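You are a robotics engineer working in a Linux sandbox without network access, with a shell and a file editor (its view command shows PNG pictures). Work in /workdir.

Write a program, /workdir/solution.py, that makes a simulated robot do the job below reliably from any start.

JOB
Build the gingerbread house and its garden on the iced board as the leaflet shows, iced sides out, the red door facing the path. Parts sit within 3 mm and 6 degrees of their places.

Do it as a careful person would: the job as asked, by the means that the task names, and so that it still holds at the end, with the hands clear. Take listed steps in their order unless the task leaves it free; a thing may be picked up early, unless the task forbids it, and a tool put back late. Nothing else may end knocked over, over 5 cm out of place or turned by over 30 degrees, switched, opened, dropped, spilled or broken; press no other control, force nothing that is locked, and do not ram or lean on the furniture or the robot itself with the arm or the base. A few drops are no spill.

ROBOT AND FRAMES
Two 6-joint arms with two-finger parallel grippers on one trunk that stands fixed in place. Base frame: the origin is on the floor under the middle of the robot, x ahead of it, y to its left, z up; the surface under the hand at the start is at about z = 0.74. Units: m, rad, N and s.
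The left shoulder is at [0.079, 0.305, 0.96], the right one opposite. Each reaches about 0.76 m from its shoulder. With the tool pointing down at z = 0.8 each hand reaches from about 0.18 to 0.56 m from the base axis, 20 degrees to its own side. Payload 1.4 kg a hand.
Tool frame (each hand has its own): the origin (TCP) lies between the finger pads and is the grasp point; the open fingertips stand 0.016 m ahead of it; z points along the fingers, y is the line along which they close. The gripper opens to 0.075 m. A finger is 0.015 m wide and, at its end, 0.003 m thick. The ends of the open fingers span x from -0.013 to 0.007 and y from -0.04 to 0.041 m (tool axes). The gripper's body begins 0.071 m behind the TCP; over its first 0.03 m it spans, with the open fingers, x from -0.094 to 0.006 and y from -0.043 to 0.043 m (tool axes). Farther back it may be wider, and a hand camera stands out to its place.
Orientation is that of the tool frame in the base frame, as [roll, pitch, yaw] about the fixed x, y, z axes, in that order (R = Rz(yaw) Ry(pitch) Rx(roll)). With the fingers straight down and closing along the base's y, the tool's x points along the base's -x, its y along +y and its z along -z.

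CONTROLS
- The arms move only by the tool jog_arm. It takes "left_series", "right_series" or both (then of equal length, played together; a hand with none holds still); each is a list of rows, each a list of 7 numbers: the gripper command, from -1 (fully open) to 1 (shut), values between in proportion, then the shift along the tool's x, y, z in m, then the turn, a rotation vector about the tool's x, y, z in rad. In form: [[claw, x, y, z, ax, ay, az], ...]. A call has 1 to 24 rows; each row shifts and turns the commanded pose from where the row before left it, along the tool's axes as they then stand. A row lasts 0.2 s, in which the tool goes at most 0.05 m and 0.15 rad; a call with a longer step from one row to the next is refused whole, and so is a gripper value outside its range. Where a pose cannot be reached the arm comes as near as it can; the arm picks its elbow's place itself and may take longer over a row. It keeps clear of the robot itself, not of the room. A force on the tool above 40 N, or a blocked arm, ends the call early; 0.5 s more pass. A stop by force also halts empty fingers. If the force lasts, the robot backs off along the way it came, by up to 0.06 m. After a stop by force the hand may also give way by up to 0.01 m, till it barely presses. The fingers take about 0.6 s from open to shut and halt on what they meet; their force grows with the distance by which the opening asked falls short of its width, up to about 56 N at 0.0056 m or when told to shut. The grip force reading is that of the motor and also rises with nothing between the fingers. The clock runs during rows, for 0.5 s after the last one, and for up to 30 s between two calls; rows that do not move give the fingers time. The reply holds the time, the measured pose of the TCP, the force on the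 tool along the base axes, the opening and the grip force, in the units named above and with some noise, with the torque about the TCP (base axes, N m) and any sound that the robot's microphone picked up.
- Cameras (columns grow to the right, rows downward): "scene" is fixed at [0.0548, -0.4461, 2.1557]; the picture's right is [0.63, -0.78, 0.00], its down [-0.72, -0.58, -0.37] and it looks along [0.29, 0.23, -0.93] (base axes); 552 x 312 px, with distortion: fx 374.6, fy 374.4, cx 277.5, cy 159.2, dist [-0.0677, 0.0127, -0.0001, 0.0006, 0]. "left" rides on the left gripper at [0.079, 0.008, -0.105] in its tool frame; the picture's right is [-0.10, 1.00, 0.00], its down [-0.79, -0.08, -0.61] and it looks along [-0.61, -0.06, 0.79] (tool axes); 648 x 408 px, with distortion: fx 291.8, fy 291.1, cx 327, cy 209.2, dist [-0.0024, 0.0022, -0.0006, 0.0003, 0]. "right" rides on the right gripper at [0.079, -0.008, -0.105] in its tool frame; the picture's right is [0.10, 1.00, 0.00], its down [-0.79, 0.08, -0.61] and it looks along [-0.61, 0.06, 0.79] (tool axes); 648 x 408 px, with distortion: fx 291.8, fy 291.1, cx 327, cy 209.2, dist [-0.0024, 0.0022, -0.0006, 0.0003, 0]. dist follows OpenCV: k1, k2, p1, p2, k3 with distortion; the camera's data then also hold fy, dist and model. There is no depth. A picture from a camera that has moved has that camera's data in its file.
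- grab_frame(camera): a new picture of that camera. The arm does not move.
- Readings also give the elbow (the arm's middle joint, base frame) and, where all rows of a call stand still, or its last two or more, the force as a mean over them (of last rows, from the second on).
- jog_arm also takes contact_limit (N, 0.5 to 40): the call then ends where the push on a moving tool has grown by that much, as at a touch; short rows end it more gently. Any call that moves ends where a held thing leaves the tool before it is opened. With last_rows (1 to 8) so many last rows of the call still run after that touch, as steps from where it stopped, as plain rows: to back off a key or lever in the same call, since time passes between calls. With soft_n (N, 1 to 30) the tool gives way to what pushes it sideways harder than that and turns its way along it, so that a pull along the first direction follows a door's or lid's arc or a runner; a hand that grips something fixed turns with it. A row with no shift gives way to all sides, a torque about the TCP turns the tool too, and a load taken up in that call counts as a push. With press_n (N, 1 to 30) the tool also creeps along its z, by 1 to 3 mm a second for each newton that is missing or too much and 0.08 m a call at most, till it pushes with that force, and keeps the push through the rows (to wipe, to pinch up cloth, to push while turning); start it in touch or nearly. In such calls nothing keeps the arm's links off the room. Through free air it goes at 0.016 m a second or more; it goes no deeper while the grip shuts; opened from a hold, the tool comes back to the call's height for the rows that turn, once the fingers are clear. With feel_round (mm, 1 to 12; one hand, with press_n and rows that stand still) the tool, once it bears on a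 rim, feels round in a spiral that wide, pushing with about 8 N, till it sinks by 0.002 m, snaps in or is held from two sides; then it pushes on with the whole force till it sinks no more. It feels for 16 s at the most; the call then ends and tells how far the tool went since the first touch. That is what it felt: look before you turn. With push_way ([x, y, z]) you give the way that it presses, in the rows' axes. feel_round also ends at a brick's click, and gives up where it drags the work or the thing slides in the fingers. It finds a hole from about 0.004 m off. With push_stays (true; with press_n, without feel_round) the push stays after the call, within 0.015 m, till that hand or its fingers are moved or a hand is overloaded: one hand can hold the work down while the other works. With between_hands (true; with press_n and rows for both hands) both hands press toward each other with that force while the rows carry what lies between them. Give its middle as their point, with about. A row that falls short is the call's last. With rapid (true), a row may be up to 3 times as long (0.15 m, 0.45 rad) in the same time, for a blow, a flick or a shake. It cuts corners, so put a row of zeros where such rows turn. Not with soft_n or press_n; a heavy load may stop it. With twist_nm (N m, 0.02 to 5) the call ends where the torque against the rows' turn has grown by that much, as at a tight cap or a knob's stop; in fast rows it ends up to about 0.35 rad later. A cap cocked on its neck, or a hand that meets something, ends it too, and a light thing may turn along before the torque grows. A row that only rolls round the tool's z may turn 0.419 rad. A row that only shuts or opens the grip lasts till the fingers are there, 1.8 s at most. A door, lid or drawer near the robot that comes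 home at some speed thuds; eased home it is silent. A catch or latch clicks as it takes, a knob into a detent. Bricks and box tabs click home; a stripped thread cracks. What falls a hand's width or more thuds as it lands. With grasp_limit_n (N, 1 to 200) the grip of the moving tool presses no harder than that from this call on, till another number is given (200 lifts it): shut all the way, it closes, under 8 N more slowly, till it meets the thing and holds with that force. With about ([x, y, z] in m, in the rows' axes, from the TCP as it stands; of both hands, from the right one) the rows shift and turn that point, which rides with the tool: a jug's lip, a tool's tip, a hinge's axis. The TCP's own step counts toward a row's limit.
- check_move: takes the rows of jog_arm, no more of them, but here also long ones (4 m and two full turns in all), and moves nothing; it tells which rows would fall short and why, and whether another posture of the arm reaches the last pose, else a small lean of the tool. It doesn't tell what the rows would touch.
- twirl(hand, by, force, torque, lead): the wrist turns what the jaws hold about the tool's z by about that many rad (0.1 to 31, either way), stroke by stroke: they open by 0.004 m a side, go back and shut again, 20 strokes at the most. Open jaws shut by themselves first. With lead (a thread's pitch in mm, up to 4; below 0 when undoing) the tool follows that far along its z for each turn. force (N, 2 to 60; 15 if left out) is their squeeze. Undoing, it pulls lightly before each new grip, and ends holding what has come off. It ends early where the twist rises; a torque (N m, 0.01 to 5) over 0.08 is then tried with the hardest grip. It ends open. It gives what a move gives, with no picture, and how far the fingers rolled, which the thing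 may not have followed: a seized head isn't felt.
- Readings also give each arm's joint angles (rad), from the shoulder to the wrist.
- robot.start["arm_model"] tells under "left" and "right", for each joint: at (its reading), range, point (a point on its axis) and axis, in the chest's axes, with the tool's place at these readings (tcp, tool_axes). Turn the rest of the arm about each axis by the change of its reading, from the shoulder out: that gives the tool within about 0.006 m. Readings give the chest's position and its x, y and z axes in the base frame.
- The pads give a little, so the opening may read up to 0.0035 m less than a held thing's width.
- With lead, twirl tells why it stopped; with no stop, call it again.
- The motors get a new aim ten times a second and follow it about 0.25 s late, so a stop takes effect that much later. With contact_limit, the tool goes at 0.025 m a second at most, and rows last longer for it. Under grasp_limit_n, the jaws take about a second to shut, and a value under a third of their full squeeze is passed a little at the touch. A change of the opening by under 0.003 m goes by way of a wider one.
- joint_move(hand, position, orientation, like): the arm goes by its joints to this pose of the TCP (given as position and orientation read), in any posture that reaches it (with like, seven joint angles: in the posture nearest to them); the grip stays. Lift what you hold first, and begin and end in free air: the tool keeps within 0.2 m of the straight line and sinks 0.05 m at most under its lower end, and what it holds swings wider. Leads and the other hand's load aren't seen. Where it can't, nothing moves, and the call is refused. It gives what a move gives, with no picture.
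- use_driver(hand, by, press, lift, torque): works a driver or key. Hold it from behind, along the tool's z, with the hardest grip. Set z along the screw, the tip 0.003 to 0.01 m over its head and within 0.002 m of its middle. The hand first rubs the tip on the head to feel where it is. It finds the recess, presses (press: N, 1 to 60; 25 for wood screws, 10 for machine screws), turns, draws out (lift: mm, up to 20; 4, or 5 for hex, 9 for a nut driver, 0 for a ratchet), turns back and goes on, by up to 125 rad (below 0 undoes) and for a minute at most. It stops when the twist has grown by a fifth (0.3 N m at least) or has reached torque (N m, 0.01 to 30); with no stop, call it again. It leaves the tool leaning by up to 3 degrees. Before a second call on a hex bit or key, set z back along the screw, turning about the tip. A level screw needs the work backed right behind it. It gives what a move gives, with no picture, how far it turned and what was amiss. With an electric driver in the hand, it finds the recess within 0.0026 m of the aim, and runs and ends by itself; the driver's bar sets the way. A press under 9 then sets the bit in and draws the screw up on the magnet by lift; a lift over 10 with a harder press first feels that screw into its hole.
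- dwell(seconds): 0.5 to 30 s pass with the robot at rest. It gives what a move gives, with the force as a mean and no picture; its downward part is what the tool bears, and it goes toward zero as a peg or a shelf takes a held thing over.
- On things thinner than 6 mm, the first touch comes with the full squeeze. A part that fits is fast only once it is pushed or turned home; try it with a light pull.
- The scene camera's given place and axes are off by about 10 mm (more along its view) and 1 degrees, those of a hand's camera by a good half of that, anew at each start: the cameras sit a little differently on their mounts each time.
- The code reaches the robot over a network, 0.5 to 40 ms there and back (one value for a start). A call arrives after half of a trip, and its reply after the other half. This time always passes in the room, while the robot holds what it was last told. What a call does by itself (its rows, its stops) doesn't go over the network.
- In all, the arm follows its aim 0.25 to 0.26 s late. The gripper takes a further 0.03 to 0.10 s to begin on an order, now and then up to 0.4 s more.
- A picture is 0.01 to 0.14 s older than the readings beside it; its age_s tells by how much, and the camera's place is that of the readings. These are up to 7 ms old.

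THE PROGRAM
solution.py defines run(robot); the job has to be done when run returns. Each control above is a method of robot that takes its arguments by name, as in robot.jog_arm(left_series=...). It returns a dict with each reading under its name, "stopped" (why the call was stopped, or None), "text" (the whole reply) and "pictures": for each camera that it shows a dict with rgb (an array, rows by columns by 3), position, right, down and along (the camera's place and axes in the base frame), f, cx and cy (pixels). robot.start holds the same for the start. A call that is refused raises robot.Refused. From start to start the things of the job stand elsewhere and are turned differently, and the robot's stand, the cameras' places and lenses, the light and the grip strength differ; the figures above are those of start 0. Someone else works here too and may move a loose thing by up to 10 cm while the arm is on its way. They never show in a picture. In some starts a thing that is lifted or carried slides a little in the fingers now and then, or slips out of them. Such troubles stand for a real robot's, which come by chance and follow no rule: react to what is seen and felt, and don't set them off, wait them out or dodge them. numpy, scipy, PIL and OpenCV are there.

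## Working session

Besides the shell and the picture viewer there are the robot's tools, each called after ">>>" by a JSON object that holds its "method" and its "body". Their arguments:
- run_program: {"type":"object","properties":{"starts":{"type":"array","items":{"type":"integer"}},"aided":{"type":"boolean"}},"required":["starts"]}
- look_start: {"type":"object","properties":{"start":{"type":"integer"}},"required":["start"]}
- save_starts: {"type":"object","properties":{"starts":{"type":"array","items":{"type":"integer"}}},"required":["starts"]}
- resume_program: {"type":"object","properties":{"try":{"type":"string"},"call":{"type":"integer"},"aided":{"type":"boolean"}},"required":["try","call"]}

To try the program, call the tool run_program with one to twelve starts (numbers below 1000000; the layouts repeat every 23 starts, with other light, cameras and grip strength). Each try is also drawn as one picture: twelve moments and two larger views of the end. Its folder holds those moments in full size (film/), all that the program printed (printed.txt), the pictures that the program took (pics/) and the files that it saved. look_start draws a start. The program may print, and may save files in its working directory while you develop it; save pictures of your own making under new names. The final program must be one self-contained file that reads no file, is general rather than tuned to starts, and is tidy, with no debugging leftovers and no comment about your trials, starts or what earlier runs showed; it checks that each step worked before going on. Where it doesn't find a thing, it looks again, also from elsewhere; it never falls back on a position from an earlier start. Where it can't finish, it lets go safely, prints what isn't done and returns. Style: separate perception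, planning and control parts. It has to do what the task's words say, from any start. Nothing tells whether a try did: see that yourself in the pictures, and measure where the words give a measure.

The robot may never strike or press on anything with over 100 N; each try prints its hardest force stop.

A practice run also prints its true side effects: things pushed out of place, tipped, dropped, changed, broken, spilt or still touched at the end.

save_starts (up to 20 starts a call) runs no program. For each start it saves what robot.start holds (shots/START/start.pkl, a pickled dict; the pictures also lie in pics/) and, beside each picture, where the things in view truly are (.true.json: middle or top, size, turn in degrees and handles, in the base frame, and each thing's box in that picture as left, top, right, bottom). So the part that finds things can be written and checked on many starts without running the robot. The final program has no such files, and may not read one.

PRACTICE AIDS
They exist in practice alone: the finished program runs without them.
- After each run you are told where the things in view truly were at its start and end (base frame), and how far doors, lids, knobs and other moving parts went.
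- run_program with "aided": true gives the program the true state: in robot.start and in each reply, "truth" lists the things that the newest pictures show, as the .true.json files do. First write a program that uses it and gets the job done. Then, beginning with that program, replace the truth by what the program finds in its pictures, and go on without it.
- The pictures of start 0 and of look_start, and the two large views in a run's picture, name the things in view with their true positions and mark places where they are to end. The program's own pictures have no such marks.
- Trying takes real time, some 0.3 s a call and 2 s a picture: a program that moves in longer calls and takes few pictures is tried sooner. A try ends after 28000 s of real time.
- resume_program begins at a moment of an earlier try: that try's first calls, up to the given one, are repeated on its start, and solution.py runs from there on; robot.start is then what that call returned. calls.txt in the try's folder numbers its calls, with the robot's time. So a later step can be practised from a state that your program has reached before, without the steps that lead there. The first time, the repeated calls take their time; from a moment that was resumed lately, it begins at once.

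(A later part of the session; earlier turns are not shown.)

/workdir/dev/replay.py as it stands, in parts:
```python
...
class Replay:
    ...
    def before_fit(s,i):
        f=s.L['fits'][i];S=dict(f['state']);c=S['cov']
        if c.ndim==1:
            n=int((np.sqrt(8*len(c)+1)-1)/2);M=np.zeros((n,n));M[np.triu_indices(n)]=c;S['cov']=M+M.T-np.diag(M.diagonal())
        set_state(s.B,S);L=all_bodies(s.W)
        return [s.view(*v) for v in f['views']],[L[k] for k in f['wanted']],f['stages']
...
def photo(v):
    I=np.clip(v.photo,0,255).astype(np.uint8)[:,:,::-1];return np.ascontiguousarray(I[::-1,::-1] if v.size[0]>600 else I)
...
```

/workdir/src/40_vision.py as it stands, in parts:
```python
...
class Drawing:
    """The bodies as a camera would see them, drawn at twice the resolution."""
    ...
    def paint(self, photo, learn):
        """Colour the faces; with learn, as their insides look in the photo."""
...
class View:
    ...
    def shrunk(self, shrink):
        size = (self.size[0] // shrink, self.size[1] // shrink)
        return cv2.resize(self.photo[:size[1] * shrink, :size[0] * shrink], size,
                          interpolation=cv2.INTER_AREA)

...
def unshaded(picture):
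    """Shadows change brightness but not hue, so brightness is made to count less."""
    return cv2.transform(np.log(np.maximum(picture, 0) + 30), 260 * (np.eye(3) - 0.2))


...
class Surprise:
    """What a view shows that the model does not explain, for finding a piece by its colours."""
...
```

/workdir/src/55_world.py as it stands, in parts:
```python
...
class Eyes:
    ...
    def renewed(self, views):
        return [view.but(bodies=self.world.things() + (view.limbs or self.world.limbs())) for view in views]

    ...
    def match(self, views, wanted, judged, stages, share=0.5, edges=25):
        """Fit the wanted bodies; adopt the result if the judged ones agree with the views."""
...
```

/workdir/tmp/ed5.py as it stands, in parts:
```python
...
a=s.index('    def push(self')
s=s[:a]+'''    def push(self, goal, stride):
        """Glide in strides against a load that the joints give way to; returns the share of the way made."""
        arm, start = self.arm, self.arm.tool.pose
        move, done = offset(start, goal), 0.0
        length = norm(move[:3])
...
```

View /workdir/tmp/a.png

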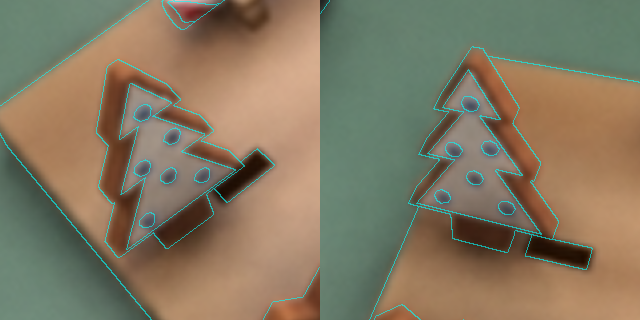

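```bash
cd /workdir && cat > tmp/t7.py <<'EOF'
__name__='x';exec(open('/workdir/tmp/t5.py').read())
rows=[]
for run,call in (('056_start1',403),('056_start1',405),('056_start9',377),('056_start9',187)):
    R=Replay(run);E=R.B.eyes
    i=next(k for k,f in enumerate(R.L['fits']) if f['views'][0][0]>=call)
    V,wanted,st=R.before_fit(i);E.match(V,wanted,wanted,st);v=E.renewed(V)[0]
    D=Drawing(v,1);photo=v.shrunk(1);model=D.paint(photo,True)
    def busy(p):
        p=unshaded(cv2.GaussianBlur(p,(0,0),0.8));return np.sqrt(sum(np.sum(cv2.Sobel(p,cv2.CV_32F,dx,1-dx,scale=0.125)**2,axis=2) for dx in(0,1)))
    ex=np.clip((busy(photo)-1.5*cv2.dilate(busy(model),np.ones((5,5))))/5-0.8,0,2.5)
    ex=cv2.erode(cv2.dilate(ex,np.ones((7,7))),np.ones((9,9)))
    g=lambda a:cv2.cvtColor(np.clip(a*100,0,255).astype(np.uint8),cv2.COLOR_GRAY2BGR)
    S=Surprise(v,None,1)
    rows.append(cv2.resize(np.hstack([photo[::-1,::-1,::-1].clip(0,255).astype(np.uint8),g(S.fields[::-1,::-1,3]),g(ex[::-1,::-1])]),None,fx=0.6,fy=0.6,interpolation=cv2.INTER_AREA))
cv2.imwrite('tmp/a.png',np.vstack(rows))
EOF
python3 tmp/t7.py
```

```text
(no output)
```

View /workdir/tmp/a.png

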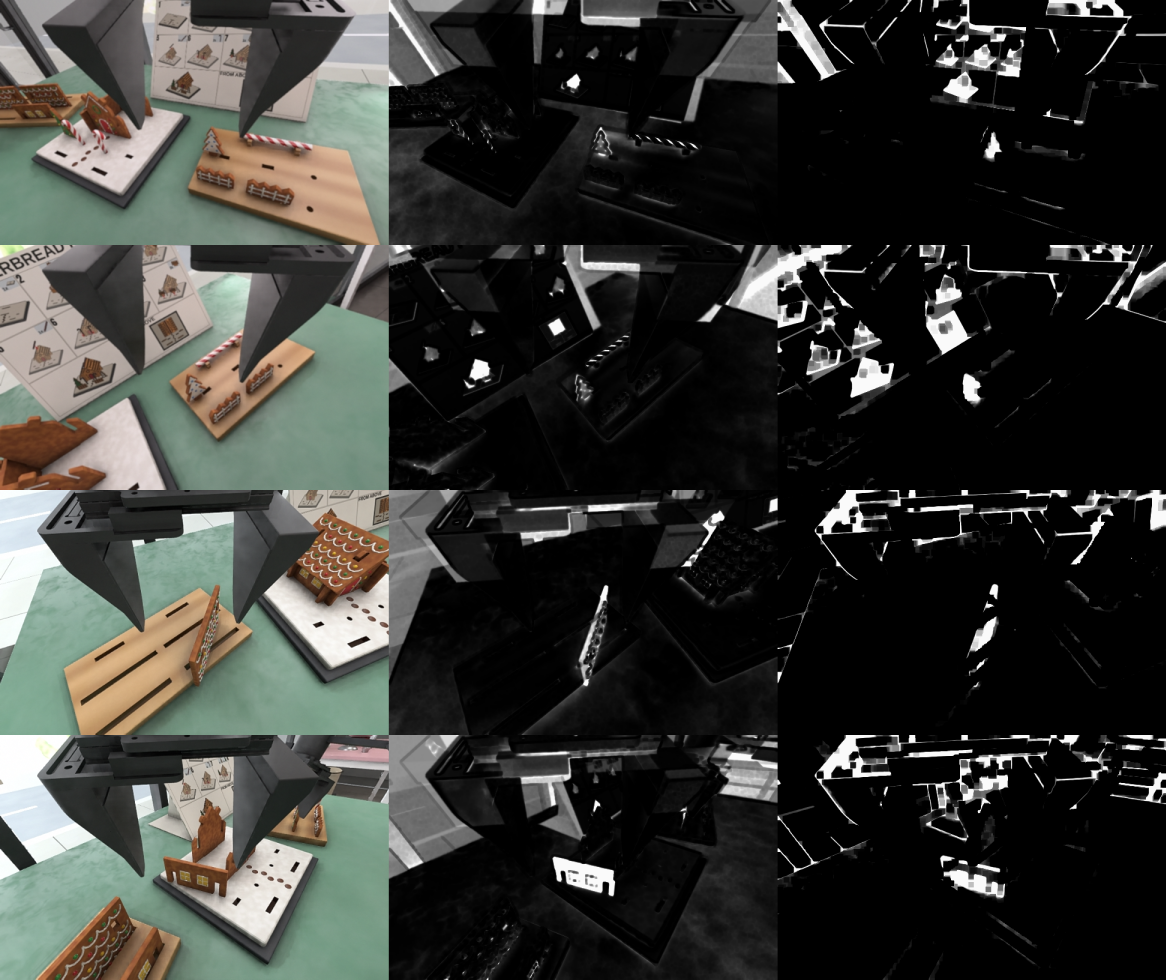

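```bash
cd /workdir && wc -l src/*.py && ls tmp | head -50 && ls runs | tail -15
```

```text
   158 src/10_geometry.py
   216 src/20_shape.py
   352 src/30_kit.py
   604 src/40_vision.py
   205 src/50_arm.py
   264 src/55_world.py
   372 src/60_plan.py
   162 src/62_paths.py
   163 src/70_motion.py
   597 src/80_task.py
  3093 total
a.png
a1.png
a2.png
all.txt
b.png
bb.py
c.png
c1.py
c2.py
c3.py
c4.py
c5.py
c6.py
c7.py
c7_039_start2.pkl
c7_039_start21.pkl
c8.py
d1.py
e1.py
e2.py
e3.py
e4.py
ed1.py
ed2.py
ed3.py
ed4.py
ed5.py
ed6.py
ed7.py
ed8.py
ed9.py
final_054.py
fix.pkl
found.pkl
found_all.pkl
g1.py
g2.py
g3.py
h1.py
k1.py
k10.py
k11.py
k2.py
k3.py
k4.py
k5.py
k6.py
k7.py
k8.py
k8a.txt
054_start112
055_start108
055_start111
056_start0
056_start1
056_start10
056_start11
056_start2
056_start3
056_start4
056_start5
056_start6
056_start7
056_start8
056_start9
```

```bash
cd /workdir && cat src/80_task.py
```

```text
# ============================================================================
# The task
# ============================================================================

PADS = np.array([(0, 0, 0.012), (0.007, 0, -0.02), (-0.03, 0, -0.02)])
NUDGED = np.array([0.002, 0.002, 0, 0, 0, 0.01])
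SHOVED = np.array([0.012, 0.012, 0, 0, 0, 0.12])
TABLE_SPOTS = [np.array((x, y, TABLE_Z)) for x in (0.32, 0.55) for y in (-0.48, -0.24, 0, 0.24, 0.48)]
HOOK = np.array([0.02, 0, 0.052])
SHIFTED = 0.008  # a thing that is found this far off calls for a new plan
SETBACK = 2.5    # and so does a step that turns out this much costlier
PROBES = [0.0004 * np.sqrt(max(k - 2, 0)) * np.array([np.cos(2.4 * k), np.sin(2.4 * k)]) for k in range(18)]


class Seating:
    """How a held piece stands to the pose in which it is to be let go; in the axes of the support."""

    def __init__(self, arm, place, pose):
        self.arm, self.piece, self.place, self.pose = arm, arm.held, place, pose
        self.planned = pose @ inverse(arm.held.local)
        self.cameras = [arm]

    def tool(self, height, aside=0.0):
        """The tool pose for this height along the way in; a round piece keeps the roll it has."""
        roll = offset(self.pose, self.planned @ self.piece.local)[3] if self.piece.name == "stick" else 0.0
        return (self.place.support.pose @ shifts(self.place.way * height + aside)
                @ self.pose @ turn(x=roll) @ inverse(self.piece.local))

    def misses(self):
        joints = JOINTS[self.piece.name]
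        return apply(inverse(self.place.support.pose) @ self.piece.pose, joints) - apply(self.pose, joints)

    def height(self):
        return (self.misses() @ self.place.way).mean()

    def sideways(self):
        return self.misses().mean(axis=0) - self.place.way * self.height()

    def is_centred(self):
        """Whether the piece is true in those ways that its place does not see to."""
        if self.piece.name == "cane":
            return abs(offset(self.place.support.pose @ self.pose, self.piece.pose)[5]) < 2 * DEG
        return not self.place.loose or norm(self.sideways()) < 0.001

    def is_tipped(self):
        """Whether a fence has one end of its tenon in the slot and the other on the rim."""
        heights = self.misses() @ self.place.way
        return self.piece.name == "fence" and heights.min() < 0.006 and np.ptp(heights) > 0.004


class Builder:
    def __init__(self, robot):
        self.start = robot.start
        self.world = World(robot.start)
        self.eyes = Eyes(robot, self.world)
        self.planner = Planner(self.world)
        self.drives = {}
        for arm in self.world.arms:
            self.drives[arm] = Drive(robot, self.world, arm, self.drives)
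        self.poor_posts = []
        self.attempts = collections.Counter()
        self.origins = {rack: np.eye(4) for rack in self.world.racks}  # where it stood, in its own frame

    # Getting about

    def go(self, arm, *postures):
        """Take the arm to the first of these postures that it has a way to; the other one makes way if it must."""
        world, other = self.world, self.world.other(arm)
        in_the_way = arm.boxes(postures[0]).gap(other.boxes(), 0.07) < 0.07 and not other.held
        path = None if in_the_way else find_path(world, arm, postures[0])
        if path is None:
            self.drives[other].travel(find_path(world, other, REST) or [])
            paths = (find_path(world, arm, posture, gap) for gap in (0.003, 0.001) for posture in postures)
            path = next(filter(None, paths), None)
        if path is None:
            raise Stuck("no free way for the %s arm" % arm.name)
        self.drives[arm].travel(path)

    def tour(self, spot, distance, arms=None):
        """Yield one view of a spot after another, each from somewhere else."""
        world = self.world
        for arm in arms or sorted(world.arms, key=lambda arm: -arm.side * spot[1]):
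            for posture in overviews(world, arm, spot, distance) if arm.held is None else ():
                with contextlib.suppress(Stuck):
                    self.go(arm, posture)
                    if arm.opening < 0.06:
                        self.drives[arm].jaws(FULL_OPENING)
                    yield self.eyes.view(arm)

    # Finding things

    def survey(self):
        """Find the board, the racks and the leaflet, and learn how the arms err."""
        world, eyes = self.world, self.eyes
        overhead = View(self.start["pictures"]["scene"], world.overhead, [])
        for body in [world.board] + world.racks + [world.leaflet]:
            eyes.find(overhead, body)
        for arm in world.arms:
            eyes.calibrate(arm, arm.sight)
        for arm in world.arms[::-1]:
            self.locate(world.board, [arm])
            for rack in world.racks:
                if rack in world.unknown or rack.pose[1, 3] * arm.side > 0:
                    self.locate(rack)
            self.go(arm, REST)
        if world.leaflet in world.unknown:
            eyes.find(eyes.view(), world.leaflet)

    def locate(self, body, arms=None):
        """Measure the board or a rack with a hand's camera; if it is not there, search for it."""
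        world, eyes, members = self.world, self.eyes, self.world.on(body)
        if body not in world.unknown:
            for view in itertools.islice(self.tour(body.middle, 0.3, arms), 2):
                if eyes.match([view], members, members, ROUGH, 0.6, 80) or eyes.find(view, body):
                    return
        for arm in world.arms:
            self.go(arm, REST)
        spots = [(0.5, y, TABLE_Z) for y in (0, 0.33, -0.33)]
        if eyes.find(eyes.view(), body):
            spots.insert(0, body.middle)
        for spot in spots:
            for view in itertools.islice(self.tour(np.array(spot), 0.33), 2):
                if eyes.find(view, body):
                    return
        raise Stuck("the %s is nowhere to be seen" % body.name)

    def relocate(self, rack):
        """Measure a rack that has been moved."""
        self.world.belief.loosen(rack, SHOVED)
        for piece in self.world.on(rack)[1:]:
            self.world.rattle(piece)
        self.locate(rack)

    def search(self, piece):
        """Find a piece that has fallen or been moved."""
        world, eyes = self.world, self.eyes
        below = np.r_[piece.middle[:2], TABLE_Z]
        for spot in [below] + sorted(TABLE_SPOTS, key=lambda spot: norm(spot - below))[:5]:
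            earlier = []
            for view in itertools.islice(self.tour(spot, 0.26), 4 if spot is below else 2):
                standing_ = [body for body in world.things() if body is not world.leaflet]
                eyes.match([view], standing_, standing_, NORMAL)
                if earlier and eyes.find_stray([view] + earlier[:2], piece, spot):
                    return
                earlier.insert(0, eyes.kept(view))
        raise Stuck("the %s is nowhere to be seen" % piece.name)

    def sees(self, arm, body, stages, share=0.5):
        """Measure a thing that is to be handled, along with what it stands on and what else stands there."""
        world, support = self.world, body.parent or body
        members = world.on(support)
        if support in world.racks:
            world.belief.loosen(support, NUDGED)
        return self.eyes.match([self.eyes.view(arm)], members, members, stages, share)

    def watch(self, arm, others, tools):
        """Post the free hand where it sees the arm's piece at the last of these tool poses."""
        world, piece, watcher = self.world, arm.held, self.world.other(arm)
        keep_out = Boxes.join([arm.boxes()] + [arm.boxes(arm.solve(tool)) for tool in tools])
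        spots = np.array([*JOINTS[piece.name]] + [HOOK] * (piece.name == "cane"))
        with arm.supposed(arm.solve(tools[-1])):
            postures = viewpoint(world, watcher, piece, others, spots, keep_out,
                                 0.1 * sharpness(world, arm, piece, others), self.poor_posts)
        for posture in postures[:8]:
            path = find_path(world, watcher, posture)
            if path is not None:
                self.drives[watcher].travel(path)
                if watcher.opening < 0.06:
                    self.drives[watcher].jaws(FULL_OPENING)
                return [arm, watcher]
        return [arm]

    def track(self, piece, cameras, others, stages):
        return self.eyes.track([self.eyes.view(arm) for arm in cameras], piece, others, stages)

    def confirm(self, piece, cameras, others):
        """Make sure how a piece sits in the fingers after it was carried."""
        if not self.track(piece, cameras, others, NORMAL):
            raise Stuck("the %s cannot be made out in the fingers" % piece.name)

    # Taking and passing

    def close_in(self, arm, body, grasp, look):
        """From the stand-off, bring the open fingers round a thing."""
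        drive, limit = self.drives[arm], 0.0028 if body.name == "stick" else 0.004
        if not look(NORMAL):
            raise Stuck("the %s hand does not see the %s" % (arm.name, body.name))
        drive.settle(body.pose @ grasp.poses @ shift(z=-STAND_OFF), PADS, 0.002, 2)
        drive.glide(body.pose @ grasp.poses @ shift(z=-0.003))
        if not look(FINE) or drive.settle(body.pose @ grasp.poses, PADS, 0.0012, 6) > limit:
            drive.draw_back()
            raise Stuck("the %s hand does not get round the %s" % (arm.name, body.name))

    def reach_for(self, arm, body, grasp):
        """Bring the open fingers round a thing where it stands; returns False if it is found to have moved."""
        world, drive, support = self.world, self.drives[arm], body.parent or body
        planned = body.pose @ grasp.poses
        self.go(arm, look_out(world, arm, planned @ shift(z=-STAND_OFF), support))
        drive.prepare(grasp.openings)
        if body in world.pieces:
            world.rattle(body)
        if not self.sees(arm, body, NORMAL, 0.58) and support in world.racks:
            self.relocate(support)
            drive.prepare(grasp.openings)
        if misfit(planned, body.pose @ grasp.poses, PADS) > SHIFTED:
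            return False
        self.go(arm, arm.solve(body.pose @ grasp.poses @ shift(z=-STAND_OFF)))
        self.close_in(arm, body, grasp, lambda stages: self.sees(arm, body, stages))
        return True

    def grip(self, arm, piece, grasp):
        """Close the fingers, which centres the piece between them."""
        drive = self.drives[arm]
        if not drive.pinch(grasp.widths, piece.name in CANDY):
            drive.jaws(grasp.openings)
            self.world.jostle(piece, IN_HAND, arm.tool.pose)
            drive.draw_back()
            raise Stuck("the %s hand missed the %s" % (arm.name, piece.name))
        aside = offset(grasp.poses, inverse(piece.pose) @ arm.tool.pose) * (1, 0, 1, 0, 1, 0)
        piece.parent, piece.local = arm.tool, inverse(grasp.poses @ nudge(aside))
        arm.held, arm.width = piece, float(grasp.widths)
        self.world.jostle(piece, IN_HAND, arm.tool.pose)

    def let_go(self, arm):
        drive, arm.held = self.drives[arm], None
        drive.jaws(opening_to_leave(self.world, arm))
        drive.draw_back()

    def set_down(self, arm):
        """Leave a piece on the table, for want of a better place."""
        self.go(arm, *resting_spots(self.world, arm), arm.joints)
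        arm.held.attach(None)
        self.let_go(arm)

    def take(self, arm, piece, grasp):
        """Draw a piece out of where it stands; if it sticks, leave it there for another try."""
        world, drive, way_out = self.world, self.drives[arm], self.planner.way_out(piece)
        if not self.reach_for(arm, piece, grasp):
            return
        support, world.stands[piece], gripped = piece.parent, piece.pose, arm.tool.pose
        self.grip(arm, piece, grasp)
        if drive.push(shifts(way_out * 0.015 / norm(way_out)) @ gripped, 0.007) < 0.7:
            drive.glide(gripped, pace=0.004, free=False)
            piece.attach(support)
            piece.put(world.stands[piece])
            self.let_go(arm)
            raise Stuck("the %s sticks" % piece.name)
        lifted = shifts(way_out) @ gripped
        drive.glide(lifted, pace=0.006, free=False)
        drive.settle(lifted, PADS, 0.006, 2)
        world.strays.discard(piece)

    def hand_over(self, giver, grasp):
        piece, taker = giver.held, self.world.other(giver)
        fingers = taker.fingers + giver.fingers
        postures = self.planner.meeting(giver, grasp)
        if not postures:
            raise Stuck("the hands cannot meet")
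        self.go(giver, postures[0])
        planned = present_grasp(giver)
        self.confirm(piece, self.watch(giver, giver.fingers, [giver.tool.pose])[-1:], fingers)

        def still_fits():
            return (self.planner.passing_cost(giver, present_grasp(giver), grasp)
                    < self.planner.passing_cost(giver, planned, grasp) + SETBACK)

        def look(stages):
            return (self.track(piece, [taker, giver], fingers, stages) or stages is FINE) and still_fits()

        if not still_fits():
            return
        self.drives[taker].prepare(grasp.openings)
        self.go(taker, taker.solve(piece.pose @ grasp.poses @ shift(z=-STAND_OFF - 0.01)))
        self.close_in(taker, piece, grasp, look)
        self.grip(taker, piece, grasp)
        self.let_go(giver)

    # Sliding the racks

    def shove(self, rack, goal):
        """Slide a rack over the table with open fingers, and note where it belongs."""
        world, (cost, arm, hold) = self.world, self.planner.shove(rack, goal)
        self.attempts[rack] += 1
        if not np.isfinite(cost):
            raise Stuck("no way to slide the %s" % rack.name)
        move = offset(rack.pose, goal)
        if not self.reach_for(arm, rack, hold):
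            return
        drive, start = self.drives[arm], rack.pose
        touch = until_touch(start @ hold.poses, arm.opening, np.sign(move[1]) * start[:3, 1],
                            Boxes.join([body.boxes() for body in world.on(rack)]))
        drive.glide(touch, pace=0.004)
        rack.move(move * drive.push(start @ nudge(move) @ inverse(start) @ touch, 0.012))
        drive.glide(rack.pose @ hold.poses, pace=0.004, free=False)
        drive.draw_back()
        self.relocate(rack)
        self.origins[rack] = inverse(rack.pose) @ start @ self.origins[rack]

    def draw_near(self, pieces):
        """Draw a rack nearer if none of these pieces is within easy reach; tell whether it was tried."""
        rack = pieces[0].parent
        if rack in self.world.racks and self.attempts[rack] < 3 and min(map(self.planner.reach_cost, pieces)) > 1.5:
            goal = self.planner.nearer_pose(rack)
            if goal is not None:
                self.shove(rack, goal)
                return True
        return False

    def displaced(self, rack):
        move = offset(np.eye(4), self.origins[rack])
        return norm(move[:3]) > 0.025 or norm(move[3:]) > 15 * DEG

    # Putting in place

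    def post_watch(self, seating, *heights):
        tools = [seating.tool(0) @ shift(z=-STAND_OFF)] + [seating.tool(height) for height in heights]
        seating.cameras = self.watch(seating.arm, self.world.on(seating.place.support), tools)

    def measure(self, seating):
        if seating.place.kind in HOUSE:
            self.world.sway()
        self.track(seating.piece, seating.cameras, self.world.on(seating.place.support), FINE)

    def insert(self, arm, place):
        """Put the held piece in its place, unless it turns out to sit too badly in the fingers."""
        world, drive = self.world, self.drives[arm]
        costs, poses = self.planner.leaves(arm, arm.held, place, present_grasp(arm), GRACE)
        seating = Seating(arm, place, poses[0])

        def still_fits():
            return self.planner.leaves(arm, arm.held, place, present_grasp(arm), GRACE)[0][0] <= costs[0] + SETBACK

        hovers = np.array([seating.tool(place.depth + gap) for gap in (0.04, 0.03, 0.02, 0.012)])
        if misfit(arm.tool.pose, hovers[-1], PADS) > 0.03:
            hovers = arm.solve(hovers)
            merits = np.minimum(margin(hovers), 0.05) + np.minimum(arm.boxes(hovers).gap(world.obstacles()), 0.005)
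            self.go(arm, *hovers[np.argsort(-merits, kind="stable")])
        self.post_watch(seating, 0, place.mouth)
        self.confirm(arm.held, seating.cameras, world.on(place.support))
        if not still_fits():
            return
        drive.glide(seating.tool(seating.height()), seating.tool(place.mouth + HOVER + 0.002), pace=0.006)
        self.measure(seating)
        if self.lower(seating, still_fits):
            self.centre(seating)
            return self.release(seating)
        self.back_out(seating, place.depth + 2 * HOVER - seating.height())
        if still_fits():
            raise Stuck("the %s does not go in" % place.name)

    def lower(self, seating, still_fits):
        """Try the piece lightly, again and again, until it sinks in; tell whether it did."""
        place, drive = seating.place, self.drives[seating.arm]
        aside, blocks = np.zeros(3), 0
        while blocks < len(PROBES) and still_fits():
            level = seating.height()
            probe = (PROBES[blocks] + (0, self.world.swayed(place))) @ [np.cross((0, 1, 0), place.way), (0, 1, 0)]
            aim = max(min(level, place.mouth + 0.004) - 0.011, 0.0 if place.drop else -0.003)
            drive.glide(seating.tool(level, aside + probe), seating.tool(aim, aside + probe), pace=0.004, free=False)
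            if not 0.003 < seating.height() < aim + 0.0045:
                self.measure(seating)
            if seating.is_tipped():
                self.ease_in(seating)
            if seating.height() < 0.0016 + 0.0001 * blocks + 0.2 * place.drop:
                return True
            if seating.height() > aim + 0.0045:
                blocks += 1
                aside = np.clip(aside - 0.5 * (seating.sideways() - probe), -0.003, 0.003)
                self.back_out(seating, HOVER)
            else:
                aside = 0 * aside
        return not place.lean and seating.height() < 0.0035

    def ease_in(self, seating):
        """Slide a tipped piece towards its lower end, so that the other one drops in when it is let go."""
        piece, place, along = seating.piece, seating.place, seating.piece.pose[:3, 0]
        self.drives[seating.arm].glide(shifts(-0.003 * np.sign(along[2]) * along) @ seating.arm.tool.pose,
                                       pace=0.002, free=False)
        piece.put(place.support.pose @ place.pose)

    def back_out(self, seating, by):
        way = seating.place.support.pose[:3, :3] @ seating.place.way
        self.drives[seating.arm].glide(shifts(0.004 * way) @ seating.arm.tool.pose,
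                                       seating.tool(seating.height() + by), pace=0.007)

    def centre(self, seating):
        """Bring a piece that has room to shift or to turn to the middle of its place."""
        drive = self.drives[seating.arm]
        for step in range(5):
            if seating.is_centred():
                break
            if step:
                drive.press_on(seating.tool(seating.height()))
            else:
                drive.glide(seating.tool(0), pace=0.003, free=False)
            self.measure(seating)

    def release(self, seating):
        piece, place = seating.piece, seating.place.upright
        sunk = -place.way * (place.drop + seating.height()) * bool(place.drop)
        piece.attach(place.support)
        piece.local, place.piece = shifts(sunk) @ piece.local, piece
        self.world.jostle(piece, 2 * SEATED)
        self.let_go(seating.arm)
        if place.support is self.world.board:
            self.check(place, seating.cameras)

    def stand_up(self, place):
        """Push a leaning gable upright with the fingertips, so that it drops into its slot."""
        piece, (cost, arm, hold, goal) = place.piece, self.planner.prod(place)
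        if np.isfinite(cost) and self.reach_for(arm, piece, hold):
            drive = self.drives[arm]
            drive.glide(goal, pace=0.003, free=False)
            drive.settle(goal, PADS[:1], 0.0015, 2)
            drive.draw_back()
            piece.local = place.pose
            self.world.jostle(piece, 2 * SEATED + TIPPED)
            self.inspect()

    def adjust(self, place):
        """Set a piece true that is down in its place, without lifting it."""
        world, piece = self.world, place.piece
        arm, grasps = min(((arm, self.planner.takes(arm, piece, np.zeros(3), GRACE)) for arm in world.arms),
                          key=lambda choice: choice[1].costs.min())
        grasp = grasps[grasps.costs.argmin()]
        if grasp.costs < 12 and self.reach_for(arm, piece, grasp):
            self.grip(arm, piece, grasp)
            poses, held = place.poses(), inverse(place.support.pose) @ piece.pose
            seating = Seating(arm, place, poses[np.abs(poses - held).sum(axis=(1, 2)).argmin()])
            try:
                self.post_watch(seating, 0)
                self.measure(seating)
                self.drives[arm].glide(seating.tool(0), pace=0.003, free=False)
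                self.measure(seating)
                self.centre(seating)
            finally:
                self.release(seating)

    # Checking

    def is_crooked(self, place):
        return (place.piece is not None and self.attempts[place] < 3
                and not place.holds(place.piece, 0.0025 if place.loose or place.kind == "cane" else 0.003))

    def check(self, place, cameras):
        """Look at a piece that was just let go, and at everything if something seems amiss."""
        shares = self.eyes.review([self.eyes.view(arm) for arm in cameras])
        if place.piece not in shares or min(shares.values()) < 0.4 or any(map(self.is_crooked, self.world.places)):
            self.inspect()

    def inspect(self):
        """Look the work over from both sides, and free each place whose piece is not in it."""
        world, best = self.world, {}
        for arm in world.arms:
            for view in itertools.islice(self.tour(world.board.middle + (0, 0, 0.04), 0.24, [arm]), 1):
                for piece, share in self.eyes.review([view]).items():
                    best[piece] = max(best.get(piece, 0), share)
            self.go(arm, REST)
        for piece, share in best.items():
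            if share < 0.35:
                world.lose(piece)
            else:
                world.claim(piece)

    # The order of things

    def free_pieces(self, place):
        """The pieces that could fill a place; strays come first."""
        world = self.world
        placed = [other.piece for other in world.places]
        free = [piece for piece in world.pieces if piece.name == place.kind and piece not in placed]
        return [piece for piece in free if piece in world.strays or piece.parent not in world.racks] or free

    def plan(self, place):
        """The cheapest route for a piece to this place; one that is held too badly for any goes back to its rack."""
        world, planner = self.world, self.planner
        for arm in world.arms:
            if arm.held:
                starts = [(arm, present_grasp(arm))]
                route = planner.route(arm.held, place, starts)
                return route if np.isfinite(route.cost) else planner.route(arm.held, world.homes[arm.held], starts)
        return min((planner.route(piece, place, planner.first_holds(piece)) for piece in self.free_pieces(place)),
                   key=lambda route: route.cost)

    def advance(self, place):
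        """Do the next thing that brings a piece nearer to this place."""
        if not self.held() and self.draw_near(self.free_pieces(place)):
            return
        route, grasp = self.plan(place), None
        try:
            if not np.isfinite(route.cost):
                raise Stuck("no way to bring the %s to its place" % place.name)
            arm, grasp = route.holds[0]
            if arm.held is None:
                self.take(arm, route.piece, grasp)
            elif len(route.holds) > 1:
                grasp = route.holds[1][1]
                self.hand_over(arm, grasp)
            else:
                self.insert(arm, route.place)
        except Stuck:
            if grasp is not None:
                self.planner.shun(route.piece, grasp)
            if route.piece in self.world.strays and not self.held():
                self.world.lose(route.piece)
            raise

    def recover(self):
        """After a mishap, settle which hand holds what; the free one is to watch from elsewhere."""
        world = self.world
        for arm in world.arms:
            if np.abs(self.drives[arm].lag()).max() > 0.05:
                self.drives[arm].regain()
            piece, other = arm.held, world.other(arm)
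            if arm.has_dropped():
                arm.held = None
                if other.held is piece:
                    piece.attach(other.tool)
                else:
                    world.lose(piece)
        for arm in world.arms:
            if arm.held and arm.held.parent is not arm.tool:
                self.let_go(arm)
            elif arm.held:
                self.poor_posts.append(world.other(arm).camera.pose[:3, 3])

    def held(self):
        return next((arm.held for arm in self.world.arms if arm.held), None)

    def next_place(self):
        """The first place, in the leaflet's order, that there is work to do for."""
        held = self.held()
        return next((place for place in self.world.places if (
            place.piece is None and place.kind == held.name if held else
            place.piece is None or self.is_crooked(place))), None)

    def step(self, place):
        """Do the next thing for a place; with none left, look whether all is well."""
        world = self.world
        missing = [body for body in [world.board] + world.racks + world.pieces if body in world.unknown]
        if missing:
            (self.search if missing[0] in world.pieces else self.locate)(missing[0])
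        elif place is None:
            self.inspect()
            return self.next_place() is None
        elif place.piece is None:
            self.advance(place)
        else:
            self.attempts[place] += 1
            (self.stand_up if place.props(place.piece) else self.adjust)(place)
        return False

    def build(self):
        mishaps = collections.Counter()
        with contextlib.suppress(Stuck):
            self.survey()
        for _ in range(150):
            place = self.next_place()
            try:
                if self.step(place):
                    return
            except Stuck as mishap:
                print("Trying again: %s." % mishap)
                mishaps[place] += 1
                with contextlib.suppress(Stuck):
                    self.recover()
                if mishaps[place] > 7:
                    return

    def tidy_up(self):
        """Put back what is still in a hand and the racks that were drawn near, and take both hands clear."""
        for _ in range(8):
            with contextlib.suppress(Stuck):
                self.recover()
                if self.held():
                    self.advance(self.world.homes[self.held()])
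                for rack in self.world.racks:
                    if not self.held() and self.displaced(rack):
                        self.shove(rack, rack.pose @ self.origins[rack])
        for arm in self.world.arms:
            with contextlib.suppress(Stuck):
                if arm.held:
                    self.set_down(arm)
                self.go(arm, REST)

    def undone(self):
        return [place.name for place in self.world.places if place.piece is None or not place.holds(place.piece)]


def run(robot):
    builder = Builder(robot)
    builder.build()
    builder.tidy_up()
    undone = builder.undone()
    print("Not done: %s." % ", ".join(undone) if undone else "The house and its garden are built.")
```

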